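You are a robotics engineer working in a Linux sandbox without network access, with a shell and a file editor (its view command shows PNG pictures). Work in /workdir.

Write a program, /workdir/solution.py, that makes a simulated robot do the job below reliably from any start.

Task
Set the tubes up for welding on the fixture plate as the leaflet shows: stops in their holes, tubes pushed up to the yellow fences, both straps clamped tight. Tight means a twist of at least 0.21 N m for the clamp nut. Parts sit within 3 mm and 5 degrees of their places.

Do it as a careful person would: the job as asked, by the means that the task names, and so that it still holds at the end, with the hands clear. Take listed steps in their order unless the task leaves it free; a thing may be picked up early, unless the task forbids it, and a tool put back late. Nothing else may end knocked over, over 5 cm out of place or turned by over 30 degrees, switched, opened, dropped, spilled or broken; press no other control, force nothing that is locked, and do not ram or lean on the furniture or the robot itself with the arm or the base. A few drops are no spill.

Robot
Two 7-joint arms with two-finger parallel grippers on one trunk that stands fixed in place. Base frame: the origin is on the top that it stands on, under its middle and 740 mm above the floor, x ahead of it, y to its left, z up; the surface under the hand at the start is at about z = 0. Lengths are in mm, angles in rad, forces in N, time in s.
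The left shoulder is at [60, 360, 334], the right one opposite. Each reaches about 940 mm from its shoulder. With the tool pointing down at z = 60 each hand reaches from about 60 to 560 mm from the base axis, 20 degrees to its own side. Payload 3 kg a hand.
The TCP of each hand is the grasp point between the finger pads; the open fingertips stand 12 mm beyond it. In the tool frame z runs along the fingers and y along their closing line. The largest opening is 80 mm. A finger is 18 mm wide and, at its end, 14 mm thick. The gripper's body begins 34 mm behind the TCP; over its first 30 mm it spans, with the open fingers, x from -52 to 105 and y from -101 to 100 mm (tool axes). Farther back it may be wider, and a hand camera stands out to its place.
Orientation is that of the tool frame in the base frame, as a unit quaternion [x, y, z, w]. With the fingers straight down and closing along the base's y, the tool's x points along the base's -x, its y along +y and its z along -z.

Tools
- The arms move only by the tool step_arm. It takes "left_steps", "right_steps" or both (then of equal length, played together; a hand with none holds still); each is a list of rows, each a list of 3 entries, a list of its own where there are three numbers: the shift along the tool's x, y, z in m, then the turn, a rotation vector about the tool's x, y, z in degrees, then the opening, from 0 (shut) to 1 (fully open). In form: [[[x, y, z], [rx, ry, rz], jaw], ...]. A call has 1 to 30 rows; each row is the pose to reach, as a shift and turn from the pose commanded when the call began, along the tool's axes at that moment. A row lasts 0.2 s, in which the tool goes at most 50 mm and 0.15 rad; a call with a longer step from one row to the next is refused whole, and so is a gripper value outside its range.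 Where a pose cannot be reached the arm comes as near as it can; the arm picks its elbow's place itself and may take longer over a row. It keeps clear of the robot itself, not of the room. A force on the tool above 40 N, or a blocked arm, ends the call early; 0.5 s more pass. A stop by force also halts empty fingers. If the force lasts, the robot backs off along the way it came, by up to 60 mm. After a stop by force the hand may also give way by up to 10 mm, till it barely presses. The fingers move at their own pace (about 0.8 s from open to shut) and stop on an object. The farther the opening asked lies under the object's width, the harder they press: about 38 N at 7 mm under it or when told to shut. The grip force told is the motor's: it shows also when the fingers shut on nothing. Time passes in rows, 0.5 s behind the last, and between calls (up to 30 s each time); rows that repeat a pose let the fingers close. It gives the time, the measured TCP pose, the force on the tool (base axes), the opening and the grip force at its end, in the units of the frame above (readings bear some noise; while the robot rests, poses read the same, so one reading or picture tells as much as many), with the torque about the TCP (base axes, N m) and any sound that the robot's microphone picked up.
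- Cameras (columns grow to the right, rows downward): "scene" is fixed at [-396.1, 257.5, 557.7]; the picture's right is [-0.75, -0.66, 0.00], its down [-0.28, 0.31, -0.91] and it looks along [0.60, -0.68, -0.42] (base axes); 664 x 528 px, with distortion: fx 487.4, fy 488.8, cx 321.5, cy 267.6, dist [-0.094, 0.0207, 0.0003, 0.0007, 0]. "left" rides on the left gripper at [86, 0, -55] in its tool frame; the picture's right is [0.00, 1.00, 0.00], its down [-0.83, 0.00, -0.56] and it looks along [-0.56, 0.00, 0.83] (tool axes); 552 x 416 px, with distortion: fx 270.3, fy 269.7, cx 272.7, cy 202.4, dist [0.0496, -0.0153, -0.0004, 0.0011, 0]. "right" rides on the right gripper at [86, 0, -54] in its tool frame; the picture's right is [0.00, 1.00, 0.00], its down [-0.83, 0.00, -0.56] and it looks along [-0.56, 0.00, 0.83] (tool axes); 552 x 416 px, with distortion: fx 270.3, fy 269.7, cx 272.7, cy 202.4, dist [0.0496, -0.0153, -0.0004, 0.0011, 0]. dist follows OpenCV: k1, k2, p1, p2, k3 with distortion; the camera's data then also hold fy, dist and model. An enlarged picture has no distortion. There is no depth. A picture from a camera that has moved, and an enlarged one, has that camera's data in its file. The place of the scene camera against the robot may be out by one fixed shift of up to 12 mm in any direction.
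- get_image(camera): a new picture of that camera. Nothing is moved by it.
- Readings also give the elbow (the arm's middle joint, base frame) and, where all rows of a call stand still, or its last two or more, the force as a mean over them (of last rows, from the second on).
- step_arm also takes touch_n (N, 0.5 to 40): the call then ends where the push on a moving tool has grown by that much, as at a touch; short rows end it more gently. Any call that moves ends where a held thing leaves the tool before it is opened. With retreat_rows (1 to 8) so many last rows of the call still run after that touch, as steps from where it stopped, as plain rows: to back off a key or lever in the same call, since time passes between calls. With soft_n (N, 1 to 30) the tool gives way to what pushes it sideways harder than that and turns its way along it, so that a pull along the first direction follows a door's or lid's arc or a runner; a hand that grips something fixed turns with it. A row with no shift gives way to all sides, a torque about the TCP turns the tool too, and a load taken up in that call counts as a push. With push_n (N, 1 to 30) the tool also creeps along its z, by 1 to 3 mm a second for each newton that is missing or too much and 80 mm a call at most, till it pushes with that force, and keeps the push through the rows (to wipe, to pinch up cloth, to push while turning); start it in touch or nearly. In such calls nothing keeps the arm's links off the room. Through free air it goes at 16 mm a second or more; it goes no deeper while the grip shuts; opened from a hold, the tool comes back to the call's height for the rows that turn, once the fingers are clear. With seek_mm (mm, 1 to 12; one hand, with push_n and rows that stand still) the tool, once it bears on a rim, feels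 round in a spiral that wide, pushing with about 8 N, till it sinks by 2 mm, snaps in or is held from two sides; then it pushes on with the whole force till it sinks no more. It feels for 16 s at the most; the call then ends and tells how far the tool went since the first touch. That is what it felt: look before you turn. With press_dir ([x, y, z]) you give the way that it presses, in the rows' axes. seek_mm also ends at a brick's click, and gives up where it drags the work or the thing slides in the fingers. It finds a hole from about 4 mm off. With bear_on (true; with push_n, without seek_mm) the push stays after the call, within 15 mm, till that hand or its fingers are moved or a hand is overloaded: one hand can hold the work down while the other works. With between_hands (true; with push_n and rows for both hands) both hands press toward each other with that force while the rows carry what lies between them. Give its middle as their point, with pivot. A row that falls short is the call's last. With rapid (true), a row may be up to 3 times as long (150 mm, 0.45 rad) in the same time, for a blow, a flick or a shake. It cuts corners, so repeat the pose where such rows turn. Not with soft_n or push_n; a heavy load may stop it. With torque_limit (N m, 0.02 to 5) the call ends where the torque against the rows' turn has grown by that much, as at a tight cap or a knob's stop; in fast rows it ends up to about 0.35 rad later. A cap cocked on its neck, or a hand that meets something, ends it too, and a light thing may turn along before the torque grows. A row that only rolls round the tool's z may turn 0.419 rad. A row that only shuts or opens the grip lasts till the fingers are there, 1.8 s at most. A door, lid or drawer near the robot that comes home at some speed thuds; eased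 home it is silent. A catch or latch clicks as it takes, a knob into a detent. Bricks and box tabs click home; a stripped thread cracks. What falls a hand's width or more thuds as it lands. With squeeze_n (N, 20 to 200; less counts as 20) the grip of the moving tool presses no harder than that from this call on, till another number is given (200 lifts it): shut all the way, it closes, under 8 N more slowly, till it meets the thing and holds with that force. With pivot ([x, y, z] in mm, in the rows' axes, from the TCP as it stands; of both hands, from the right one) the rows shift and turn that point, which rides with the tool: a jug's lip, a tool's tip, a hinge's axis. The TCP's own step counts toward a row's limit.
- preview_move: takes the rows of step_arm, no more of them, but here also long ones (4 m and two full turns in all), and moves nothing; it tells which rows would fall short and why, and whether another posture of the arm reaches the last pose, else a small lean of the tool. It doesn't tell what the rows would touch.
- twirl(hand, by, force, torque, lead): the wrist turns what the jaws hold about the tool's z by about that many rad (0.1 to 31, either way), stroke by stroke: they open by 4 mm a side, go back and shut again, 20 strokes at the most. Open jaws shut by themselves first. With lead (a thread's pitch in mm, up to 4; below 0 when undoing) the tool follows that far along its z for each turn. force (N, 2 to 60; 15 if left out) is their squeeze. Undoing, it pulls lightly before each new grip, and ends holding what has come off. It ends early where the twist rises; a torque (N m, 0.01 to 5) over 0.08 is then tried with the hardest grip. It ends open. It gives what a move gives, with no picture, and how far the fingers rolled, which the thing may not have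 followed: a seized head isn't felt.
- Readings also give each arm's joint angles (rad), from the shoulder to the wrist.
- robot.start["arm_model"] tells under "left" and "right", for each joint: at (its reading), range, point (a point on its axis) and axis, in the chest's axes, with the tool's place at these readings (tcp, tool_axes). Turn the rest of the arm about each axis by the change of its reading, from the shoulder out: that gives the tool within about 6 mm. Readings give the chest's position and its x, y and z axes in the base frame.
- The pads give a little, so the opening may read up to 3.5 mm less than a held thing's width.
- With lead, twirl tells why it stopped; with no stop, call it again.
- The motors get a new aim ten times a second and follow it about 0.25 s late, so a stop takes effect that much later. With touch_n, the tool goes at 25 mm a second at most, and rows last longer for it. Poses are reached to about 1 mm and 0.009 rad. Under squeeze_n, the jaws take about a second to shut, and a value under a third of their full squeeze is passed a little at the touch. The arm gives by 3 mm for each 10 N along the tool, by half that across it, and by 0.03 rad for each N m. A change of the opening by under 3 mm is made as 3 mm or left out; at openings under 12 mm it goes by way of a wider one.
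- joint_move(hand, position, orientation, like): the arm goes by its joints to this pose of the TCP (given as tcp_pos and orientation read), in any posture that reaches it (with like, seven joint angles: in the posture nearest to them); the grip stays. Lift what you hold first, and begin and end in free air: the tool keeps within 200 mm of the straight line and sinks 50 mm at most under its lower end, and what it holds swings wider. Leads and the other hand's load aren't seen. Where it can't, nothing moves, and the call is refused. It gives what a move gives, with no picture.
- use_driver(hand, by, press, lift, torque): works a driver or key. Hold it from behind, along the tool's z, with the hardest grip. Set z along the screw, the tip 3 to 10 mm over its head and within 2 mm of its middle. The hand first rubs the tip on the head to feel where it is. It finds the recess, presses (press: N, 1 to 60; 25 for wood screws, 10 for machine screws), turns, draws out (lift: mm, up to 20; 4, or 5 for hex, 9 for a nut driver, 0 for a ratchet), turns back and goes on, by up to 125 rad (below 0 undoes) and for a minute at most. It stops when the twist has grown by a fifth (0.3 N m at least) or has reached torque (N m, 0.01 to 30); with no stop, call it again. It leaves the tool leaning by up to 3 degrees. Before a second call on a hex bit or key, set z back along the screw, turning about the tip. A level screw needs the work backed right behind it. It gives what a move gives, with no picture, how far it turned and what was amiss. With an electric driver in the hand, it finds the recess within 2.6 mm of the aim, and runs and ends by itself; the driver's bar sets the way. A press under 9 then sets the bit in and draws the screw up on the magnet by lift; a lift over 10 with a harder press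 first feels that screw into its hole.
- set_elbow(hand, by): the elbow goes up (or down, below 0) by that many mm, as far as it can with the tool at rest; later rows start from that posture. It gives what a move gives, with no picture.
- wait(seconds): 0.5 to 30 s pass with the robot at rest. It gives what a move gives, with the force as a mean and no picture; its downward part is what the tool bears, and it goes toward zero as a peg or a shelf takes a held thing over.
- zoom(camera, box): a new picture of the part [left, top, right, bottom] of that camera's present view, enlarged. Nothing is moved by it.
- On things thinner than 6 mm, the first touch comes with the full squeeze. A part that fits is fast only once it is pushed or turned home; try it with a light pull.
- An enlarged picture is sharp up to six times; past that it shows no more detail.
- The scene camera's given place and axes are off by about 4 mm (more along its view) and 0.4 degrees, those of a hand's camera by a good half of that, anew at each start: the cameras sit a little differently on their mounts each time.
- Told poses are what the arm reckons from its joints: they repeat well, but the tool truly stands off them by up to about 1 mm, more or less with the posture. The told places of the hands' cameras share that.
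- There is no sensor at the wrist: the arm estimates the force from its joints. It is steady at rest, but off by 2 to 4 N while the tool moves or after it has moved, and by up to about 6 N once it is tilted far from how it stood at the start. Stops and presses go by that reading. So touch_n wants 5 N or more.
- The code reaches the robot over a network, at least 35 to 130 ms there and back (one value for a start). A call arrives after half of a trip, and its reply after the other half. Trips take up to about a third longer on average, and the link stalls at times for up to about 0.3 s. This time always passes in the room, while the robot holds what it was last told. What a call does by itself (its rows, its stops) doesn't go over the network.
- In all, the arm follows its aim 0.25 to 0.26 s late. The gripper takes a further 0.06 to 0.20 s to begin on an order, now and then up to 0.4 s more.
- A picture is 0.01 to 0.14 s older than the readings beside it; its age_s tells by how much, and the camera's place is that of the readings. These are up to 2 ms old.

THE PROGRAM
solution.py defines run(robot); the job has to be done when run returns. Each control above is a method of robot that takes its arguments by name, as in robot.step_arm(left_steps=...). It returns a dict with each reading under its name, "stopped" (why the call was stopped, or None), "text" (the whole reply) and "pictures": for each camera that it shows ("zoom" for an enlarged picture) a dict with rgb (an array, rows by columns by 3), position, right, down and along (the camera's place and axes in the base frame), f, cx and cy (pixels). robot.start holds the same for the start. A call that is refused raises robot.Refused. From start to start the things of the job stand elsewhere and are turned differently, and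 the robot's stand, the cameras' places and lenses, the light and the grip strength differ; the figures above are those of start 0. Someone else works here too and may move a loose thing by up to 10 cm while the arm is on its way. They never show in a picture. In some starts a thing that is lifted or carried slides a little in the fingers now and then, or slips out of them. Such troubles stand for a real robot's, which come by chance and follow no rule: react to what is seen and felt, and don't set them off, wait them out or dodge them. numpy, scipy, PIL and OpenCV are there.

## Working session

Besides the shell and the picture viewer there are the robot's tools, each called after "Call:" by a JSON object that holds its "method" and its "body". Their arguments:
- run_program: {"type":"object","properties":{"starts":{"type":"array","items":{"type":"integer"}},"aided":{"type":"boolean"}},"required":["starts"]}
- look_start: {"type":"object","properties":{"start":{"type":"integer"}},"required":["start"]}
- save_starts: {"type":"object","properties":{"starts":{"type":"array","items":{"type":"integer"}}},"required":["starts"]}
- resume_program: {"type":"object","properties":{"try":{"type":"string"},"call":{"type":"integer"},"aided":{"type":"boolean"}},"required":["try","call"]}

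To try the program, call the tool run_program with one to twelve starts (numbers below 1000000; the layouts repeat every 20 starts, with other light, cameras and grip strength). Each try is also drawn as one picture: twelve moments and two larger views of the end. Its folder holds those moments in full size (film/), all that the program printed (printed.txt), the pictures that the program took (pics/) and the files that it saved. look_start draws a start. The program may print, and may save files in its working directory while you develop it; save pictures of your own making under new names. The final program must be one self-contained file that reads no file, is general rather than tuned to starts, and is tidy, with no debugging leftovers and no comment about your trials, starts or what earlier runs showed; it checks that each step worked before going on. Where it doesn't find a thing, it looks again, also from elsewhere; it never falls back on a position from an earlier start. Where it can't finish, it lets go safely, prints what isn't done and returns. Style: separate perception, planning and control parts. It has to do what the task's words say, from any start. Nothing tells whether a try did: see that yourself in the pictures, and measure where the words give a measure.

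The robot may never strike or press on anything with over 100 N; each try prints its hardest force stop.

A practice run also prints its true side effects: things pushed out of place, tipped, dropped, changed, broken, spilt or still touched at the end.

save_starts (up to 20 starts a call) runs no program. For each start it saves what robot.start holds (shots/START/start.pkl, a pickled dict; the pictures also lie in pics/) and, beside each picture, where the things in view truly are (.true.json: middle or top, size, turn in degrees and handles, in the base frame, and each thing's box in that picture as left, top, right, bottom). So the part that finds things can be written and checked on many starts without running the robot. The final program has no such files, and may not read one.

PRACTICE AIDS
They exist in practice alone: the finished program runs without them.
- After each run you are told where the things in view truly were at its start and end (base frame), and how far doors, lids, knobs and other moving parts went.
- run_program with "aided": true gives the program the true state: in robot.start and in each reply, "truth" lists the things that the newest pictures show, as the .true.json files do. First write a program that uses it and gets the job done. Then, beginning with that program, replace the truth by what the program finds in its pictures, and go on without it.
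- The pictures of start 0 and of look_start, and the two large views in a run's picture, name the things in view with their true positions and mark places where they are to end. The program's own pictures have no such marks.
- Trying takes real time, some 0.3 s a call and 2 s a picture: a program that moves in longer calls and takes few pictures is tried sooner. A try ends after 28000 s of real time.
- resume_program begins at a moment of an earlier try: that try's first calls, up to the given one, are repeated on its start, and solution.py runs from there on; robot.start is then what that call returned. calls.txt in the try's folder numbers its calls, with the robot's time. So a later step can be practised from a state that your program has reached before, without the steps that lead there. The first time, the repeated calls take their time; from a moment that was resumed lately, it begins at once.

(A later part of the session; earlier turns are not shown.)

```bash
cd /workdir && cat src/50_handling.py
```

```text
# ======================================================================================
# Planning: grips, and the hand's ways to them
# ======================================================================================

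PAD_MIDDLE = 3.0         # beyond the TCP
LEAST_ROOM = 1.2
EASY_ROOM = 6.0
DRAG_OPENING = 40.0
DRAG_LENGTHS = (15, 25, 37, 50, 65, 80, 100, 120, 150)
LAG = 5.0                # by which a dragged or swept part may stay behind
STEEPEST = np.cos(np.radians(67))
RIGHTING = ((-36, -5), (-33, -7), (-40, -5), (56, 5), (53, 7), (61, 5))      # slant, offset
PLAYS = (16.0, 10.0, 6.0)                        # by which the jaws may be wider than a part
EXITS = ((55, 0), (32, 30), (40, 0), (9, 48))    # first up, then back along the fingers
TUCK = ((-3.4, 19.5, 4), (0.5, 19.5, 4), (0.7, 19, 0), (0, 17, 0))      # along, height, slant


@dataclass
class Grip:
    tool: Pose               # in the part's frame
    cost: float


@dataclass
class Station:
    """A working pose of the tool, and the straight way to it from a hovering pose."""
    way: list
    opening: float
    postures: np.ndarray     # at the hovering pose
    costs: np.ndarray        # of each posture
    label: object = None

    @property
    def cost(self):
        return self.costs.min()

    @property
    def tool(self):
        return self.way[-1]

    def moved(self, motion):
        return [motion @ pose for pose in self.way]


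@dataclass
class Transfer:
    part: Part
    grip: Grip
    pick: Station
    place: Station

    @property
    def cost(self):
        return self.grip.cost + self.pick.cost + self.place.cost


@dataclass
class Stroke:
    """A part is pushed or dragged; the way is hover, start, end and the way back up."""
    part: Part
    station: Station
    target: Pose
    is_drag: bool = False

    @property
    def cost(self):
        return self.station.cost


@dataclass
class Raking:
    """A round part is swept out with the end of a tube, which is picked up for that."""
    rake: Transfer
    stroke: Stroke

    @property
    def part(self):
        return self.stroke.part


def cheapest(plans):
    return min(filter(None, plans), key=lambda plan: plan.cost, default=None)


def pad_pose(point, yaw, pitch):
    """The tool pose that has the middle of the pads at the point."""
    return Pose(point, tool_axes(yaw, pitch)) @ Pose((0, 0, -PAD_MIDDLE))


def lowest_tip(pitch):
    """How far the fingertips reach below the middle of the pads."""
    return 9 * (np.cos(pitch) + abs(np.sin(pitch)))


NUT_GRIP = Pose((0, 0, 11.5), tool_axes(0))      # so high that the fingertips clear the strap
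RAKE_SLANT = np.radians(30)
RAKE_GRIP = Grip(pad_pose((18, 0, lowest_tip(RAKE_SLANT) - 4.5), 0, RAKE_SLANT), 0.0)
RAKE_TIP = LONG_TUBE.half * (-1, 0, -1)


def stop_grips(roughly):
    """From above, at a slant that stands a lying stop up, from the side, and end on."""
    for degrees, (rise, cost) in itertools.product((0, 15, -15, 28, -25, -32, 40, 48),
                                                   ((3, 0), (7, 0.8), (10, 2))):
        yield Grip(pad_pose((0, 0, rise), 0, np.radians(degrees)), cost + abs(degrees) / 25)
    for (degrees, aside), rise in itertools.product(RIGHTING, (7, 10)):
        yield Grip(pad_pose((aside, 0, rise), 0, np.radians(degrees)), rise / 3)
    spots = ((3, 0), (3, -4), (7, 0)) if roughly else [(3, 0)]
    for degrees, (rise, along) in itertools.product((90, -90, 70, -70, 110, -110, 135), spots):
        yield Grip(pad_pose((np.sign(degrees) * rise, 0, along), 0, np.radians(degrees)),
                   1 + abs(abs(degrees) - 90) / 25 + (rise - along) / 3)
    if roughly:
        end_on = Pose((0, 0, -PIN_LENGTH / 2), turn_about(0, np.pi / 2))
        for yaw, aside, degrees in itertools.product((0, np.pi), (0, 4, -4), (0, 30)):
            yield Grip(end_on @ pad_pose((aside, 0, 3), yaw, np.radians(degrees)),
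                       4 + abs(aside) / 4 + degrees / 25)


def nut_grips(roughly):
    pitches = np.radians((0, 18, -18, 35, 50) if roughly else [0])
    for gap, pitch in itertools.product((2, 4), pitches):
        yield Grip(pad_pose((0, 0, lowest_tip(pitch) + gap - NUT.half[2]), 0, pitch),
                   gap / 2 - 1 + 3 * abs(pitch))


def bar_grips(kind):
    depths = ((10, 0),) if kind is STRAP else ((17, 0), (12, 0.8), (8, 2))
    farthest = 40 if kind is LONG_TUBE else 36
    for (depth, cost), offset, degrees in itertools.product(
            depths, (-farthest, -24, -12, 0, 12, 24, farthest), (0, 15, -15, 30)):
        pitch = np.radians(degrees)
        end_unseen = kind is SHORT_TUBE and offset + kind.half[0] > CAMERA_PLACE[0] - 6
        yield Grip(pad_pose((offset, 0, kind.half[2] - depth + lowest_tip(pitch)), 0, pitch),
                   cost + (offset / 20) ** 2 + abs(degrees) / 12 + end_unseen)


@lru_cache(None)
def grips_of(kind, roughly=False):
    """The ways to hold a part, the best first; more will do if it is only to be set aside."""
    grips = (stop_grips(roughly) if kind is STOP else nut_grips(roughly) if kind is NUT
             else bar_grips(kind))
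    palm, solids = as_balls(PALM_POINTS), Part(kind, Pose()).solids
    return sorted((grip for grip in grips if load_clearance([grip.tool], palm, solids)[0] > 5),
                  key=lambda grip: grip.cost)


def is_steep(tool):
    return -tool.R[2, 2] > STEEPEST and abs(tool.R[2, 1]) < 0.2


def between(poses, spacing):
    """Poses along the straight lines through the given ones."""
    out = [poses[0]]
    for a, b in zip(poses, poses[1:]):
        twist = a.twist_to(b)
        count = int(np.linalg.norm(twist[:3]) / spacing) + 1
        out += [a.nudged(twist * (k + 1) / count) for k in range(count)]
    return out


def load_clearance(tools, load, solids):
    return clearance(carried(load, np.array([t.p for t in tools]),
                             np.array([t.R for t in tools])), solids)


def ways_to(tool, opening, solids, load, rise=0.0):
    """Free ways from a hovering pose to the tool pose; what is held comes down the last bit."""
    for up, back in EXITS:
        above = tool.shifted(max(up, rise) * UP)
        way = [above @ Pose((0, 0, -back)), above, tool] if back else [above, tool]
        path = between(way, 7)
        room = hand_clearance(path, opening, solids)
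        if room[0] < 10 or room.min() < LEAST_ROOM:
            continue
        if hand_clearance(path, opening, ROBOT_SOLIDS).min() < 0:
            continue
        if len(load):
            room = load_clearance(between(way[:-1], 7), load, solids + ROBOT_SOLIDS[1:])
            if room[0] < 4 or room.min() < 2:
                continue
        yield way


def pushed(bar, line, spot):
    """Where a bar ends that is pushed up to a line, squarely or at one spot near an end."""
    near, far = sorted(line.inverse()(bar.ends), key=lambda end: abs(end[0] - (spot or 0)))
    along = (near[0] + far[0]) / 2
    pivot = far + 0.2 * (near - far)
    slope = 0.0 if spot is None else pivot[1] / (pivot[0] - spot)
    return line @ Pose((along, slope * (along - (spot or 0)), 0), rot_z(slope))


def tucking(tool, held, plate):
    """Tool poses on the way down to the given one, with a short tube in the fingers.

    Its far end goes in first and is put against the far tube; then the near end follows.
    """
    edge = Pose(tool(held.pose.p), plate.R) @ Pose(SHORT_TUBE.half * (1, 0, -1))
    on_plate = edge.shifted((plate.p[2] - edge.p[2]) * UP)
    return [on_plate @ Pose((along, 0, height), rot_y(np.radians(degrees))) @ edge.inverse() @ tool
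            for along, height, degrees in TUCK]


def posture_costs(joints, room):
    return 0.6 * awkwardness(joints) + 2.0 * (1 - np.minimum(room, 30) / 30) ** 2


class Planner:
    """Finds grips and ways for the jobs of the hand among the things of a scene."""

    def __init__(self, scene, failed=()):
        self.scene = scene
        self.failed = list(failed)   # tool poses that did not work out

    def doubt(self, tool):
        return sum(4.0 for other in self.failed if np.linalg.norm(other.p - tool.p) < 12
                   and np.trace(other.R.T @ tool.R) > 2.9)

    def station(self, options, width, solids, load=NO_LOAD, rise=0.0, worst=np.inf):
        """The best of the options (tool pose, cost, label) for jaws round a part that wide."""
        options = [o for o in options if is_steep(o[0])]
        if options:
            outside = hand_clearance([o[0] for o in options], width + PLAYS[-1], ROBOT_SOLIDS)
            options = [o for o, room in zip(options, outside) if room >= 0]
        ranked = []
        for narrowness, play in enumerate(PLAYS):
            if not options:
                break
            tools = [o[0] for o in options]
            room = hand_clearance(tools, width + play, solids)
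            beside = hand_clearance([t.shifted(4.5 * UP) for t in tools], width + play, solids)
            for (tool, cost, label), a, b in zip(options, room, beside):
                if a >= LEAST_ROOM:
                    cost += 0.4 * narrowness + 0.6 * max(EASY_ROOM - b, 0) + self.doubt(tool)
                    ranked.append((cost, tool, width + play, label))
            options = [o for o, b in zip(options, beside) if b < EASY_ROOM]
        best, tried = None, set()
        for cost, tool, opening, label in sorted(ranked, key=lambda r: r[0]):
            if cost >= (min(best.cost - 0.3, worst) if best else worst):
                break
            if id(tool) in tried or not len(postures_along([tool], solids)[0]):
                tried.add(id(tool))
                continue
            for detour, way in enumerate(ways_to(tool, opening, solids, load, rise)):
                tried.add(id(tool))
                joints, room = postures_along(between(way, 30), solids + ROBOT_SOLIDS)
                if len(joints):
                    costs = cost + 0.2 * detour + posture_costs(joints, room)
                    if best is None or costs.min() < best.cost:
                        best = Station(way, opening, joints, costs, label)
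                    break
        return best if best and best.cost < worst else None

    def picking(self, part, grip, worst=np.inf, askew=False):
        """Jaws that come askew to a lying stop turn it as they shut."""
        load = Part(part.kind, grip.inverse()).balls
        poses = [(Pose(part.pose.p, rot_z(angle) @ part.pose.R), 5 * abs(angle))
                 for angle in ((0.2, -0.2, 0.4, -0.4) if askew else [0])]
        options = [(pose @ turn @ grip, cost, None)
                   for pose, cost in poses for turn in part.kind.turns]
        return self.station(options, span(part.kind, grip) + 8 * askew, self.scene.solids(part),
                            load, 0.0, worst)

    def placing(self, part, grip, targets, worst=np.inf):
        """Targets are pairs of a pose for the part and its cost; the label is the pose taken."""
        load = Part(part.kind, grip.inverse()).balls
        options = [(target @ turn @ grip, cost, target @ turn)
                   for target, cost in targets for turn in part.kind.turns]
        return self.station(options, span(part.kind, grip), self.scene.solids(part),
                            load, 30.0, worst)

    def transfer(self, parts, targets, roughly=False, askew=False):
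        """The best way to bring one of the parts to one of the targets in a single grip."""
        best = None
        for grip in grips_of(parts[0].kind, roughly):
            worst = best.cost - 0.3 - grip.cost if best else np.inf
            if worst <= 0:
                break
            picks = [(part, self.picking(part, grip.tool, worst, askew)) for part in parts]
            picks = [(part, pick) for part, pick in picks if pick]
            if picks:
                part, pick = min(picks, key=lambda pair: pair[1].cost)
                place = self.placing(part, grip.tool, targets, worst - pick.cost)
                if place:
                    best = Transfer(part, grip, pick, place)
        return best

    def turning(self, nut):
        """The station at a nut's seat from which the hand can roll the farthest."""
        solids, found = self.scene.solids(nut), []
        for turn in NUT.turns[::2]:
            tool = self.scene.plate @ nut.seat @ turn @ NUT_GRIP
            station = self.station([(tool, 0.0, None)], NUT.width, solids, rise=30)
            if station:
                few, way = np.argsort(station.costs)[:4], between(station.way, 30)
                joints = station.postures[few]
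                for last, tool in zip(way, way[1:]):
                    joints = follow(joints, last, tool)
                spans = [np.ptp(roll_range(q, station.opening, self.scene.furniture))
                         for q in joints]
                found.append(replace(station, postures=station.postures[few],
                                     costs=station.costs[few] + 6 / np.clip(spans, 0.1, 3.3)))
        return min(found, key=lambda station: station.cost, default=None)

    def viewing(self, point, distance, yaws, pitches, solids):
        """The best station from which the camera looks at a point; early options are preferred."""
        best = None
        for (i, yaw), (j, pitch) in itertools.product(enumerate(yaws), enumerate(pitches)):
            cost = 0.7 * i + 0.5 * j
            if best and cost >= best.cost:
                continue
            axes = tool_axes(np.radians(yaw), np.radians(pitch))
            look = axes @ CAMERA_ALONG
            tool = Pose(point - distance * look - axes @ CAMERA_PLACE, axes)
            if hand_clearance([tool], FULL_OPENING, solids + ROBOT_SOLIDS)[0] < 25:
                continue
            joints, room = postures_along([tool], solids + ROBOT_SOLIDS)
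            costs = cost + posture_costs(joints, room)
            if len(joints) and (best is None or costs.min() < best.cost):
                best = Station([tool], FULL_OPENING, joints, costs)
        return best

    def stroking(self, part, target, options, opening, load=NO_LOAD):
        """The best of the options (tool pose at the start, cost) to move a part in a line."""
        motion = target.p - part.pose.p
        others = self.scene.solids(part)
        best = None
        for start, cost in sorted(options, key=lambda option: option[1]):
            if best and cost > best.cost - 0.3:
                break
            end = start.shifted(motion)
            if (hand_clearance([start, end], opening, others).min() < 2
                    or hand_clearance([start, end], opening, ROBOT_SOLIDS).min() < 0
                    or hand_clearance([start.shifted(2 * UP)], opening, part.solids)[0] < 1.5):
                continue
            for up, back in EXITS[:2]:
                before, after, away = start.shifted(up * UP), end.shifted(up * UP), Pose(-back * UP)
                way = [before @ away, before, start, end, after, after @ away]
                path = between(way, 7)
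                room = hand_clearance(path, opening, others).min()
                if len(load):
                    room = min(room, load_clearance(path, load, others + ROBOT_BASES).min())
                if room < 2 or hand_clearance(path, opening, ROBOT_SOLIDS).min() < 0:
                    continue
                joints, free = postures_along(between(way, 30), others + ROBOT_SOLIDS)
                costs = (cost + 0.6 * max(EASY_ROOM - room, 0) + self.doubt(start)
                         + posture_costs(joints, free))
                if len(joints) and (best is None or costs.min() < best.cost):
                    best = Station(way, opening, joints, costs)
                break
        return best and Stroke(part, best, target)

    def shoving(self, part, axis, travel, spots=None, opening=0.0):
        """The fingers push a bar along its axis 0 or 1; early spots on its face are preferred."""
        half, sign = part.kind.half, np.sign(travel)
        if spots is None:
            spots = half[0] * np.array([0, .18, -.18, .36, -.36, .55, -.55]) if axis else (0, 3, -3)
        way, across = sign * part.pose.R[:, axis], part.pose.R[:, 1 - axis]
        heading, options = np.arctan2(way[1], way[0]), []
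        tips = finger_points(opening)
        for quarter, degrees, height in itertools.product(
                range(0, 4, 2 if opening else 1), (0, 15, -15, 30, -30, 45, 55), (7, 14)):
            axes = tool_axes(heading + quarter * np.pi / 2, np.radians(degrees))
            points = tips @ axes.T
            lowest = points[:, 2].min()
            front = (points[points[:, 2] < lowest + 2 * half[2] - height] @ way).max()
            for (rank, spot), gap in itertools.product(enumerate(spots), (9, 4)):
                p = (part.pose.p + spot * across - (half[axis] + front + gap) * way
                     + (height - half[2] - lowest) * UP)
                cost = 0.3 * rank + abs(degrees) / 20 + (height > 7) * 0.4 + (gap < 9) * 1.0
                options.append((Pose(p, axes), cost, gap))
        best = cheapest(self.stroking(part, part.pose.shifted((abs(travel) + gap) * way),
                                      [o[:2] for o in options if o[2] == gap], opening)
                        for gap in (9, 4))
        return best and replace(best, target=part.pose.shifted(abs(travel) * way))

    def backing(self, tube):
        """A push that brings the near tube toward its stops, but not against either of them.

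        Spread fingers push in its middle; where one end is well ahead, shut ones push the other.
        """
        gaps, plate = self.scene.gaps_at_stops(tube), self.scene.plate
        slope = (gaps[0] - gaps[1]) / (STOP_SEATS[0].p[1] - STOP_SEATS[1].p[1])
        is_even = gaps.min() > 0.2 * np.ptp(gaps) + 0.2
        pushes = [(0, 66), (20, 66), (-20, 66), (0, 36)] if is_even else []
        pushes += [(np.copysign(spot, slope), 0) for spot in (118, 125)]
        planner = Planner(self.scene.without([tube]), self.failed)
        for spot, opening in pushes:
            gap = gaps.mean() + slope * spot + abs(slope) * (opening / 2 + FINGER_THICKNESS)
            travel = gap - (0.0 if opening else 0.1 * max(gaps.min(), 0))
            square = Part(LONG_TUBE, plate @ BACKED_UP.shifted((gap, 0, 0)))
            stroke = travel > 0.2 and planner.shoving(square, 1, travel, [spot], opening)
            if stroke:
                target = pushed(tube, stroke.target, None if opening else spot)
                return Stroke(tube, stroke.station, target)
        return None

    def can_pick(self, part, easily=True):
        """Whether one of the best grips fits with room to spare, or else any grip at all."""
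        kind, solids = part.kind, self.scene.solids(part)
        play, room, worst, few = (PLAYS[1], EASY_ROOM, 4, 8) if easily else (PLAYS[2], 2.5, 9, None)
        grips = [(grip.tool, [t for t in (part.pose @ turn @ grip.tool for turn in kind.turns)
                              if is_steep(t) and t.R[2, 2] < -0.8])
                 for grip in grips_of(kind, not easily)]
        for grip, tools in [pair for pair in grips if pair[1]][:few]:
            raised = [tool.shifted(4.5 * UP) for tool in tools]
            if (hand_clearance(raised, span(kind, grip) + play, solids).max() >= room
                    and self.picking(part, grip, worst)):
                return True
        return False

    def escapes(self, part, lengths, ways, easily=True):
        """Straight, free moves that end where the part can be picked, as ways and lengths."""
        others = self.scene.solids(part)[1:] + ROBOT_BASES
        least = np.minimum(clearances(part.balls[None], others)[0] - 0.5, 8.0 if easily else 3.0)
        planner = Planner(self.scene.without([part]))
        for length, way in itertools.product(lengths, ways):
            swept = part.balls + np.linspace(0, length, 8)[1:, None, None] * np.r_[way, 0]
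            ends = [Part(part.kind, part.pose.shifted(way * far)) for far in (length - LAG, length)]
            if ((clearances(swept, others) >= least).all() and ends[1].pose.p[0] > 30
                    and self.scene.is_on_plate(part) == self.scene.is_on_plate(ends[1])
                    and all(planner.can_pick(end, easily) for end in ends)):
                yield way, length

    def drawing(self, part, shift):
        """The fingertips press on a part's top and draw it along; on a bar they are spread."""
        is_round, middle = part.kind.is_round, part.pose.p
        top = Pose((*middle[:2], part.top), rot_z(part.heading))
        spots = ((0, 0), (4, 0), (-4, 0), (0, 4), (0, -4)) if is_round else (
            (0, 0), (15, 0), (0, 5), (0, -5))
        options = [(top @ turn @ pad_pose((x, y, lowest_tip(pitch)), np.pi / 2, pitch),
                    abs(pitch) * 3 + abs(x) / 15 + abs(y) / 2)
                   for turn in part.kind.turns[::2 if is_round else 1] for x, y in spots
                   for pitch in np.radians((0, 15, -15, 30, -30, -38, 42))]
        stroke = self.stroking(part, part.pose.shifted(shift), options,
                               0.0 if is_round else DRAG_OPENING)
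        return stroke and replace(stroke, is_drag=True)

    def dragging(self, part):
        """Draws a part to where it can be gripped; a stop only on its side, and lengthwise."""
        degrees = (90, -90, 60, -60, 120, -120, 30, -30, 150, -150, 0, 180)
        if part.kind is STOP:
            degrees = (0, 180, 20, -20, 160, -160) if part.is_lying else ()
        ways = rot_z(part.heading + np.radians(degrees))[..., 0]
        return first(self.drawing(part, way * length)
                     for easily in ((True, False) if part.kind.is_round else [True])
                     for way, length in self.escapes(part, DRAG_LENGTHS, ways, easily))

    def sweeping(self, part):
        """A stroke with the low end of a held tube, for a round part out of the hand's reach."""
        grip = RAKE_GRIP.tool
        load, tip = Part(LONG_TUBE, grip.inverse()).balls, grip.inverse()(RAKE_TIP)
        ways = [way for way in circle(24) if way[0] > -0.1 or part.pose.p[0] > 300]
        for way, length in self.escapes(part, (45, 70, 95, 120, 150), ways):
            options = []
            for side, overlap, skew, degrees, gap in itertools.product(
                    (1, -1), range(-8, 21, 4), (0, 12, -12), (0, 5, -5, -10), (8, 4)):
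                face = rot_z(np.radians(skew)) @ way
                yaw = np.arctan2(face[1], face[0]) - side * np.pi / 2
                axes = tool_axes(yaw, np.radians(degrees))
                behind = ((part.pose.p - part.balls[:, :3]) @ face).max() + part.kind.half[0]
                point = (part.pose.p - (behind + gap + LONG_TUBE.half[1]) * face
                         + overlap * side * np.cross(UP, face))
                tool = Pose((*point[:2], part.bottom + 4) - axes @ tip, axes)
                if load_clearance([tool], load, self.scene.solids() + ROBOT_BASES)[0] > 2:
                    cost = abs(overlap - 8) / 3 + abs(skew) / 12 + abs(degrees) / 10 + (gap < 8)
                    options.append((tool, cost))
            target = part.pose.shifted(way * (length + 8))
            stroke = self.stroking(part, target, options, LONG_TUBE.width, load)
            if stroke:
                return stroke
        return None

    def raking(self, part):
        """The sweep with a long tube, which is then put back where it lay."""
        for tube in self.scene.loose(LONG_TUBE):
            pick = self.picking(tube, RAKE_GRIP.tool)
            if pick:
                put_back = replace(pick, label=pick.tool @ RAKE_GRIP.tool.inverse())
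                stroke = self.sweeping(part)
                return stroke and Raking(Transfer(tube, RAKE_GRIP, pick, put_back), stroke)
        return None

    def toppling(self, strap):
        """A rising push that lays a strap flat which stands on its edge."""
        length, width, thickness = STRAP.size
        axes = rot_z(strap.pose.yaw)
        standing = Part(replace(STRAP, size=(length, thickness, width)), Pose(strap.pose.p, axes))
        planner, options = Planner(self.scene.without([strap]), self.failed), []
        for side in (1, -1):
            fallen = strap.turned(axes).pose.shifted(side * (width + thickness) / 2 * axes[:, 1])
            room = clearance(Part(STRAP, fallen).balls[None], planner.scene.solids()[1:])[0]
            stroke = planner.shoving(standing, 1, side * 15)
            if stroke:
                stroke.station.way[3] = stroke.station.way[3].shifted(18 * UP)
                options.append((stroke.cost - min(room, 20) / 5,
                                Stroke(strap, stroke.station, fallen)))
        return min(options, key=lambda option: option[0])[1] if options else None

    def free_places(self, part, count=6):
        """Poses on the bare bench at which a part can be set down, with their costs."""
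        kind, solids = part.kind, self.scene.solids(part)[1:] + ROBOT_SOLIDS
        turns = [rot_z(0), ACROSS] if not kind.is_round else [np.eye(3)]
        lift = (self.scene.floor + resting_height(kind)) * UP
        poses = [Pose(p + lift, turn) for p in self.scene.bare for turn in turns]
        balls = np.array([Part(kind, pose).balls for pose in poses])
        room = np.minimum(clearance(balls, solids), balls[..., 0].min(1))
        headroom = clearance(np.array([[(*pose.p[:2], 160, 90)] for pose in poses]), solids)
        middle = self.scene.plate((-50, -110, 0))
        costs = (np.array([np.linalg.norm(pose.p - middle) for pose in poses]) / 200
                 + (FAR - room) / 15 + (FAR - headroom) / 40)
        chosen = []
        for k in np.argsort(costs):
            if len(chosen) < count and room[k] > 25 and headroom[k] > 20 and all(
                    np.linalg.norm(poses[k].p - poses[j].p) > 45 for j in chosen):
                chosen.append(k)
        return [(poses[k], costs[k] - costs[chosen[0]]) for k in chosen]

    def lying_places(self, part):
        """Free places for a stop on its side, turned so that it can be stood up from there."""
        planner = Planner(self.scene.without([part]))
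        lowered = (STOP.half[0] - resting_height(STOP)) * UP
        grips = [pad_pose((aside, 0, 7), 0, np.radians(degrees))
                 for degrees, aside in RIGHTING[::3]]
        places = [(Pose(pose.p + lowered, lying_axes(heading)), cost)
                  for pose, cost in self.free_places(part, 4)
                  for heading in np.arange(8) * np.pi / 4]
        return [(pose, cost) for pose, cost in places
                if any(planner.picking(Part(STOP, pose), grip, 5.0) for grip in grips)]

    def resting_places(self, part):
        """Lists of free places for a part; a stop is rather stood up than laid down."""
        yield self.free_places(part)
        if part.kind is STOP:
            yield self.lying_places(part)

    def freeing(self, part, depth=2):
        """The next errand that helps a part out into the open."""
        if part.kind is STRAP and not part.is_upright:
            return self.toppling(part)
        transfer = first(self.transfer([part], places, True, askew)
                         for askew in sorted({False, part.is_lying})
                         for places in self.resting_places(part))
        if transfer or not depth:
            return transfer
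        near = sorted((other for other in self.scene.movable() if other is not part),
                      key=lambda other: other.solids[0].distance(part.balls[:, :3]).min()
                      + 20 * (other.seat is not None))
        removals = [few for count in range(4) for few in itertools.combinations(near[:3], count)]
        removals.append(near[:5])
        for last_resort, removed in itertools.product(range(1 + part.kind.is_round), removals):
            trial = Planner(self.scene.without(removed), self.failed)
            if last_resort:
                errand = (not self.scene.is_on_plate(part) and trial.raking(part)
                          or removed and trial.can_pick(part, easily=False) or trial.dragging(part))
            else:
                errand = (removed and trial.can_pick(part)
                          or not part.kind.is_round and trial.dragging(part))
            if errand and removed:
                errand = first(self.freeing(other, depth - 1) for other in removed)
            if errand:
                return errand
        return None
```

```bash
cd /workdir && cat src/70_lookout.py src/62_hand.py src/60_control.py
```

```text
# ======================================================================================
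# The job: looking round
# ======================================================================================

ANYTHING_ON_THE_BENCH = block((-2000, 2000), (-2000, 2000), (0, TALLEST))
ANY_LOW_THING = block((-2000, 2000), (-2000, 2000), (0, 70))
SURVEY_SHIFTS = ((0, 0), (-50, 45), (25, 85), (-85, 0))
CLOSE_PITCHES = (26, 14, 34)
CALIBRATION_VIEWS = ((0, 30, 200), (-90, 30, 250), (180, 20, 230), (90, 0, 190), (0, 0, 190),
                     (-90, 0, 190))      # yaw and pitch in degrees, distance


class Lookout:
    """Takes the hand camera round and keeps the scene up to date."""

    def __init__(self, hand, planner):
        self.hand, self.planner, self.scene = hand, planner, planner.scene

    def view(self, point, distance, yaws, pitches, solids):
        """A list of one view of the point, or of none if the camera cannot get there."""
        station = self.planner.viewing(np.array(point, float), distance, yaws, pitches, solids)
        if station is None:
            return []
        try:
            self.hand.travel(station, solids)
        except Misfit:
            return []
        return [self.hand.look()]

    def high_view(self, x, y, yaw, height=450):
        scene = self.scene
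        solids = (scene.solids() + [ANY_LOW_THING] if scene.parts
                  else wall_solids(scene.bench) + [ANYTHING_ON_THE_BENCH])
        return self.view((x, y, 0), height, (yaw, yaw + 45, yaw - 45), (34, 22, 10), solids)

    def find_fixture(self):
        """Until the walls are seen, only the room that the arm takes up counts as free."""
        arm = Postures(self.hand.joints)
        x, y, _, radius = np.hstack([arm.link_balls(), arm.on_tool(COARSE_HAND_BALLS)])[0].T
        self.scene.bench = np.array([(0, max(*(x + radius), 650)), (min(*(y - radius), -600), 0)])
        views = []
        for x, y in ((280, -400), (280, -250), (330, -470), (280, -50)):
            views += self.high_view(x, y, 0, 480)
            self.scene.plate = find_plate(views[-1:])
            if self.scene.plate:
                return views[-1:]
        raise Trouble("the fixture plate is not to be seen")

    def sweep(self, views, exploring=False, shift=(0, 0)):
        """Adds views from above that cover the job's share of the bench."""
        x, y, _ = self.scene.plate((-85, -110, 0))
        for stand in range(len(views), 6):
            if exploring:
                self.scene.bench = find_bench(views)
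            (_, back), (right, _) = self.scene.bench
            stands = [(x, y, 0), (x, right + 190, 0), (x + 240, y, 180),
                      (back - 190, right + 170, 180), (back - 190, y + 400, 180),
                      (x - 40, y + 400, 0)]
            views += self.high_view(*(stands[stand] + np.r_[shift, 0]))
        return views

    def first_survey(self):
        """Finds the fixed things, calibrates the camera on the plate, then finds the parts."""
        scene = self.scene
        views = self.sweep(self.find_fixture(), exploring=True)
        self.find_furniture(views)
        close = [view for yaw, pitch, distance in CALIBRATION_VIEWS for view in self.view(
            scene.plate((-30, -125, 0)), distance, yaw + np.array([0, 30, -30]),
            (pitch, pitch + 15), scene.furniture + [ANY_LOW_THING])]
        self.hand.calibration, scene.plate = calibrate(views + close, scene.plate)
        self.find_furniture(views)
        self.take_stock(views)
        if not scene.is_complete:
            self.survey(1)

    def find_furniture(self, views):
        scene = self.scene
        scene.bench = find_bench(views)
        scene.furniture = fixture_solids(scene.plate) + wall_solids(scene.bench)
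        scene.furniture += filter(None, [find_block(views, scene.plate)])
        scene.furniture += find_leaflets(views, scene.bench, scene.furniture + ROBOT_BASES)

    def take_stock(self, views):
        scene = self.scene
        scene.parts = [p for p in scene.parts if p.seat is not None] + find_parts(views, scene)
        for tube, seat in itertools.product(scene.loose(LONG_TUBE), SEATS[LONG_TUBE]):
            if not scene.seated(seat) and np.less(scene.off_seat(tube, seat), (60, 25, 0.15)).all():
                tube.seat = seat
        scene.clutter = []
        scene.clutter = find_clutter(views, scene.bench, scene.solids()[1:] + ROBOT_BASES)
        scene.bare = find_bare_bench(views, scene)

    def survey(self, attempt=0):
        """Finds the parts anew, from further places as long as one is missing."""
        views = []
        for k in range(attempt, attempt + 2):
            views += self.sweep([], shift=SURVEY_SHIFTS[k % len(SURVEY_SHIFTS)])
            self.review_seats(views)
            self.take_stock(views)
            if self.scene.is_complete:
                return

    def review_seats(self, views):
        """Finds out which seats are taken; False if a part has left its seat."""
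        scene, all_there = self.scene, True
        for kind, seat in ((kind, seat) for kind in KINDS for seat in SEATS[kind]):
            part = scene.seated(seat)
            if not part and kind is LONG_TUBE:
                continue
            place = scene.plate @ seat.shifted(THREAD_RUN * (kind is NUT) * UP)
            fit = settle(part or Part(kind, place, seat), views, scene.solids(part), 5.0)
            if fit.seen < 0.35:
                continue
            if part and fit.match < (0.3 if kind is NUT else 0.55):
                scene.unseat(part)
                all_there = False
            elif part and not kind.is_round:
                if kind is LONG_TUBE and np.abs(fit.part.ends - part.ends).max() > 2.5:
                    scene.reopen(part)
                part.pose = fit.part.pose
            elif not part and fit.match > (0.35 if kind is NUT else 0.78) and np.less(
                    scene.off_seat(fit.part, seat), (5, 5, 0.1)).all():
                scene.parts.append(fit.part)
        return all_there

    def check_fixture(self):
        """Looks the fixture over from close by, for parts that are not down in their seats."""
        scene = self.scene
        views = [view for y, yaw in ((-35, 0), (-125, 180), (-165, 0))
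                 for view in self.view(scene.plate((-50, y, 25)), 230,
                                       yaw + np.array([0, 30, -30, 180]), CLOSE_PITCHES,
                                       scene.solids())]
        for view in views:
            view.camera = view.camera.shifted(-plate_shift(view, scene))
        for part in scene.parts:
            can_be_told = part.seat and part.kind is not NUT and len(views) > 1
            fit = can_be_told and unseated(part, views, scene)
            if fit:
                part.pose = fit.part.pose
                scene.unseat(part)
                raise Misfit(f"{part} is not down in its place")
        if not self.review_seats(views):
            raise Trouble("a part has left its place")

    def remeasure(self, part):
        """Corrects the poses of a part under the hand and of its neighbours."""
        views = [self.hand.look()]
        for other in sorted(self.scene.loose(), key=lambda p: p is part):
            if other is not part and clearance(part.balls[None], other.solids)[0] < 50:
                fit = fit_part(other, views, self.scene.solids(other), ON_A_LEVEL, 4.0)
                if fit.match > 0.8 and fit.seen > 0.6:
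                    other.pose = fit.part.pose
        fit = settle(part, views, self.scene.solids(part))
        least = 0.25 if part.seat else 0.45 if part.kind is STOP else 0.6
        if fit.match < least or fit.seen < 0.15:
            raise Trouble(f"{part} is no longer there")
        part.pose = fit.part.pose

    def measure_held(self, exactly):
        """Corrects the held part's pose in the hand, and returns the view."""
        hand = self.hand
        part = Part(hand.held.kind, hand.pose @ hand.held.pose)
        views = [hand.look()]
        fit = fit_held(part, views)
        if fit.match > (0.4 if part.kind is STOP else 0.5):
            hand.held.pose = hand.pose.inverse() @ fit.part.pose
        elif exactly:
            raise Trouble(f"the {part.kind.name} sits askew in the fingers")
        return views[0]

    def inspect(self, part):
        """Measures a part on the fixture from above."""
        yaws = np.degrees(part.pose.yaw) + np.array([90, -90, 60, -60, 120, -120, 0, 180])
        views = self.view(part.pose.p, 130 + part.kind.size[0] / 2.5, yaws, CLOSE_PITCHES,
                          self.scene.solids())
        if not views:
            raise Trouble(f"{part} cannot be looked at")
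        fit = settle(part, views, self.scene.solids(part))
        if fit.match < 0.6:
            raise Trouble(f"{part} is not to be seen where it was put")
        part.pose = fit.part.pose.shifted(-plate_shift(views[0], self.scene))


class Hand(Arm):
    """The working arm, which moves among things, grips them and carries a camera."""

    def __init__(self, robot):
        super().__init__(robot, "right")
        self.wood = None
        self.held = None             # a part, with its pose in the tool's frame
        self.squeeze = 0.0           # of the latest grasp
        self.way_out = []            # poses that lead back into free air

    def view_of(self, picture):
        if self.wood is None:
            self.wood = wood_chroma(picture)
        return View(picture, self.pose, self.readings, self.opening, self.wood, self.calibration)

    def look(self):
        return self.view_of(self.robot.get_image(camera=self.side)["pictures"][self.side])

    @property
    def load(self):
        return self.held.balls if self.held else NO_LOAD

    def check_hold(self):
        if self.held and self.opening < self.held.kind.width - 6:
            kind, self.held = self.held.kind, None
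            raise Trouble(f"the {kind.name} is not in the fingers")

    def travel(self, station, solids):
        """Goes through free air to the first pose of a station."""
        self.withdraw()
        if not self.held and abs(self.opening - station.opening) > 1.0:
            self.set_opening(station.opening)
        costs = station.costs + 0.5 * joint_distance(station.postures, self.joints)
        for _ in range(3):
            goal = station.postures[costs.argmin()]
            path = PathFinder(solids, self.opening, self.load, self.joints, goal).find()
            if path and all(map(self.take_leg, path)):
                return
            costs = costs + 3.0 * (joint_distance(station.postures, goal) < 0.5)
        raise Misfit("there is no free path for the arm")

    def take_leg(self, joints):
        """False if the leg is refused. Where the arm meets something, it goes back."""
        before = self.joints
        arrived = self.swing_to(joints)
        self.check_hold()
        if not arrived and self.joints is not before and self.reply["stopped"]:
            reason = self.reply["stopped"]
            self.swing_to(before)
            raise Trouble(f"the arm met something on its way ({reason})")
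        return arrived

    def sink(self, *targets, step, firm_below=np.inf):
        """Goes down through the targets till it touches; if that is low enough, it tries firmly."""
        if self.move(*targets, step=step, rest=1, touch_n=TOUCH):
            return True
        if self.is_blocked or self.pose.p[2] > targets[-1].p[2] + firm_below:
            return False
        return self.move(*(pose for pose in targets[:-1] if pose.p[2] < self.pose.p[2] - 1),
                         targets[-1], step=min(step, 3), rest=1, touch_n=FIRM_TOUCH)

    def descend(self, way, pause=4.0, firm_below=np.inf):
        """Follows a way down, and tells by how much it ended above the last pose."""
        self.way_out = way[-2::-1]
        return self.close_in(way, pause, firm_below)

    def close_in(self, way, pause, firm_below):
        """Pauses shortly before the end of a way, and corrects for how far it is off there."""
        if self.sink(*way[:-1], way[-1].shifted(pause * UP), step=5):
            wanted = way[-1] @ self.pose.inverse() @ self.commanded
            self.sink(wanted.shifted(pause * UP), wanted, step=2.5, firm_below=firm_below)
        self.check_hold()
        return self.pose.p[2] - way[-1].p[2]

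    def peck(self, way, depth):
        """Puts a pin into its hole; from the rim it is lifted and tried a little aside."""
        above, inside = depth + 3.5, depth - 4
        gap = self.descend(way, above, inside)
        for aside in PECKS:
            if inside < gap < above and not self.is_blocked:
                gap = self.close_in([way[-1].shifted(aside)], above, inside)

    def tuck_in(self, way, entry, *further):
        """Follows a way down whose last stretch leads through some poses in light contact."""
        if self.descend([*way[:-1], entry], 9) < SEATED:
            correction = self.commanded @ entry.inverse()
            if self.move(*(correction @ pose for pose in further), step=1.6, touch_n=FIRM_TOUCH):
                self.sink(correction @ way[-1], step=2.5, firm_below=12)

    def creep(self, goal, heading, lever):
        """Closes the last small gap to a pose, so that no point within the lever goes past it."""
        for _ in range(4):
            askew = abs(goal.R[2] @ goal.twist_to(self.pose)[3:])
            missing = (goal.p - self.pose.p) @ heading - lever * askew
            step = min(0.75 * missing, 1.0, (goal.p - self.commanded.p) @ heading + 0.3)
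            if step > 0.18 and missing < 3.5:
                self.move(self.commanded.shifted(step * heading), rest=1)

    def withdraw(self):
        """Goes back into free air the way it came."""
        way, self.way_out = self.way_out, []
        if way:
            sideways = (self.commanded.p - way[0].p) * (1, 1, 0)
            above = Pose(way[0].p + sideways, self.commanded.R)
            if not self.move(above, *way[1:], step=12):
                self.check_hold()
                self.move(above, *way[1:], step=6)
            self.check_hold()

    def grasp(self, kind, pose):
        self.set_opening(0.0)
        self.held, self.squeeze = Part(kind, pose), float(self.reply["right_finger_force"])
        self.check_hold()

    def release(self, opening):
        """Lets go, and tells where the part was."""
        pose, self.held = self.pose @ self.held.pose, None
        self.set_opening(opening)
        return pose

    def bear_down(self, force, *targets, **options):
        """Presses straight down with a force, standing still or moving through the targets."""
        rows = self.rows(targets, 4.0) if targets else [self.commanded] * 3
        for begin in range(0, len(rows), MAX_ROWS):
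            down = (self.commanded.R.T @ -UP).tolist()
            level = (self.commanded.p[2] - rows[begin].p[2]) * UP
            if not self.play([row.shifted(level) for row in rows[begin:begin + MAX_ROWS]],
                             push_n=force, press_dir=down, **options):
                return False
        return True

    def feel_for_stud(self):
        if not self.is_blocked:
            self.bear_down(12, seek_mm=4)

    def roll(self, centre, angle, pace, lead=0.0, **options):
        """Turns about the upright through a point, clockwise from above, by pace rad a row.

        It goes down by the lead for each full turn, and tells how far it has turned.
        """
        if abs(angle) < 0.05:
            return 0.0
        start = Pose(centre, tool_axes(self.commanded.yaw + np.pi))
        turns, before = np.linspace(0, angle, int(abs(angle) / pace) + 2)[1:], self.pose.yaw
        rows = [start @ Pose(turn * lead / (2 * np.pi) * UP, rot_z(turn)) for turn in turns]
        self.play(self.rows([start], 4.0) + rows + rows[-1:], **options)
        return wrap(before - self.pose.yaw - angle / 2) + angle / 2

    def feel_nut(self, way):
        """Touches a nut's top with the shut fingers; tells how far it stands above its seat."""
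        on_top = way[-1].shifted((FINGER_REACH + NUT.half[2] - NUT_GRIP.p[2]) * UP)
        self.set_opening(0.0)
        gap = self.descend([*way[:-1], on_top.shifted(-3 * UP)], THREAD_RUN + 10) - 3
        self.withdraw()
        return gap

    def start_thread(self, solids):
        """Turns the held nut back on the stud's tip, then on; tells how far it has gone down."""
        centre = self.commanded.p - UP
        back, on = 0.9 * roll_range(self.joints, NUT_OPENING + 8, solids)
        back = self.roll(centre, np.clip(on - 3.0, back, 0), 0.15)
        turned = self.roll(centre, min(on - back, 3.0), 0.12, THREAD_LEAD,
                           torque_limit=BINDING_TWIST)
        self.check_hold()
        return turned * THREAD_LEAD / (2 * np.pi)


class Winder:
    """Turns the nut between the open fingers, in strokes that all begin in the same posture."""

    def __init__(self, hand, seat, height, solids):
        self.hand = hand
        self.seat, self.height = seat, height    # of the TCP, at a tight nut and above that
        back, on = roll_range(hand.joints, NUT_OPENING + 6, solids)
        self.span = min(0.8 * (on - back), STROKE)
        if self.span < 0.5:
            raise Misfit("the hand has no room to roll")
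        hand.roll(self.centre, (back + on - self.span) / 2, 0.2)
        self.posture = hand.joints

    @property
    def centre(self):
        return self.seat + max(self.height, 0) * UP

    def take_posture(self):
        """Undoes the drift of the elbow, which would else bring some joint to its end."""
        hand, tool = self.hand, Postures(self.posture).tool()
        joints = follow(self.posture, tool, Pose(self.centre, tool_axes(tool.yaw + np.pi)))[0]
        if np.abs(hand.joints - joints).max() > 0.08:
            hand.take_leg(joints)
        if np.linalg.norm(hand.pose.p - self.centre) > 3.0:
            raise Misfit("the hand does not stay over the nut")

    def stroke(self, pace, **options):
        """Grips, turns, lets go and rolls back; tells how far, and whether the twist stopped it."""
        hand = self.hand
        self.take_posture()
        hand.grasp(NUT, NUT_GRIP.inverse())
        lead = THREAD_LEAD if self.height > 0.3 else 0.0
        turned = hand.roll(self.centre, self.span, pace, lead, **options)
        has_stalled, is_blocked = "torque" in (hand.reply["stopped"] or ""), hand.is_blocked
        hand.release(NUT_OPENING)
        if is_blocked or turned < 0.3 and not has_stalled:
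            raise Misfit("the arm cannot follow the turn")
        self.height -= turned * THREAD_LEAD / (2 * np.pi)
        hand.roll(self.centre, -turned, 0.25)
        return turned, has_stalled

    def run_down(self):
        """Turns the nut till it stalls near its seat, or a full turn farther than it can go."""
        stalls = 0
        while self.height > (1.5 if stalls >= 2 else -THREAD_LEAD):
            if stalls > 5:
                raise Trouble("the nut binds on its stud")
            turned, has_stalled = self.stroke(0.12, torque_limit=BINDING_TWIST)
            stalls = (stalls if turned < 1.0 else 0) + 1 if has_stalled else 0
        self.height = 0.0

    def draw_tight(self):
        """Brisk strokes, in which the pads rattle over the knurls; a weak grip needs more."""
        due = 30 * min(21 / self.hand.squeeze, 1) ** 3
        while due > 0:
            due -= self.stroke(0.4)[0]

    def prove(self):
        if not any(self.stroke(0.12, torque_limit=PROOF_TWIST)[1] for _ in range(6)):
            raise Trouble("the nut does not withstand the twist")


def rest_left_arm(robot):
    arm = Arm(robot, "left")
    raised = arm.pose.shifted((LEFT_HAND_REST[2] - arm.pose.p[2]) * UP)
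    if not arm.move(raised, Pose(LEFT_HAND_REST, arm.pose.R), step=45):
        raise Trouble("the left arm did not get out of the way")


# ======================================================================================
# Control
# ======================================================================================

ROW_TURN = 0.13
MAX_ROWS = 30
TOUCH, FIRM_TOUCH = 8.0, 13.0
SEATED = 2.0             # how far above the end of a way the hand may come to a stand
NUT_OPENING = 42.0
STROKE = 2.6             # that the hand rolls in one go
BINDING_TWIST = 0.42     # N m, that a running nut is not forced beyond
PROOF_TWIST = 0.25       # N m, that a tight nut has to withstand
PECKS = np.vstack([(0, 0, 0), 0.9 * circle(5)[[0, 2, 4, 1, 3]]])


class Arm:
    """One arm: keeps its latest readings and turns wanted poses into calls."""

    def __init__(self, robot, side):
        self.robot, self.side = robot, side
        self.calibration = Calibration()
        self.read(robot.start)
        self.commanded = self.pose
        self.jaw = min(self.opening / FULL_OPENING, 1.0)

    def read(self, reply):
        name = self.side + "_"
        self.reply = reply
        self.readings = np.array(reply[name + "joint angles"], float)
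        self.joints = self.readings + self.calibration.offsets
        axes = Rotation.from_quat(reply[name + "orientation"]).as_matrix()
        self.pose = self.calibration.corrected(Pose(reply[name + "tcp_pos"], axes), self.readings)
        self.opening = float(reply[name + "gripper_width"])

    @property
    def is_blocked(self):
        return "blocked" in (self.reply.get("stopped") or "")

    def rows(self, targets, step):
        """Rows that lead from the commanded pose through the targets in straight lines."""
        rows, last = [], self.commanded
        for target in targets:
            twist = last.twist_to(target)
            count = int(max(np.linalg.norm(twist[:3]) / step,
                            np.linalg.norm(twist[3:]) / ROW_TURN)) + 1
            rows += [last.nudged(twist * (k + 1) / count) for k in range(count)]
            last = target
        return rows

    def encode(self, poses):
        twists = [self.commanded.twist_to(pose) for pose in poses]
        return {self.side + "_steps": [[(t[:3] / 1000).tolist(), np.degrees(t[3:]).tolist(),
                                        self.jaw] for t in twists]}

    def play(self, poses, **options):
        """Runs the rows; False if they were stopped or fell short."""
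        for begin in range(0, len(poses), MAX_ROWS):
            part = poses[begin:begin + MAX_ROWS]
            try:
                self.read(self.robot.step_arm(**self.encode(part), **options))
            except self.robot.Refused as refusal:
                raise Trouble(f"a move was refused ({refusal})") from refusal
            if self.reply["stopped"] or "out of reach" in self.reply["text"]:
                self.commanded = self.pose
                return False
            self.commanded = self.pose if "push_n" in options else part[-1]
        return True

    def move(self, *targets, step=20.0, rest=0, **options):
        """Moves in straight lines, by at most step mm a row, and rests for some rows."""
        rows = self.rows(targets, step)
        return self.play(rows + rows[-1:] * rest, **options)

    def reaches(self, *targets):
        """Asks the controller whether it could move through the targets."""
        rows = self.rows(targets, 12.0)
        rows = [rows[int(k)] for k in np.linspace(0, len(rows) - 1, min(len(rows), MAX_ROWS))]
        return "fall short" not in self.robot.preview_move(**self.encode(rows))["text"]

    def set_opening(self, opening, **options):
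        self.jaw = float(np.clip(opening / FULL_OPENING, 0, 1))
        self.play([self.commanded] * 2, **options)

    def swing_to(self, joints, halvings=4):
        """Goes to a posture by its joints, in shorter legs if a long one is refused.

        False if it is refused even so, or stopped.
        """
        readings = joints - self.calibration.offsets
        told = Postures(readings).tool()
        try:
            self.read(self.robot.joint_move(
                hand=self.side, position=told.p.tolist(), like=readings.tolist(),
                orientation=Rotation.from_matrix(told.R).as_quat().tolist()))
        except self.robot.Refused:
            return halvings > 0 and all(self.swing_to(posture, halvings - 1)
                                        for posture in ((self.joints + joints) / 2, joints))
        self.commanded = self.pose if self.reply["stopped"] else Postures(joints).tool()
        return not self.reply["stopped"]
```

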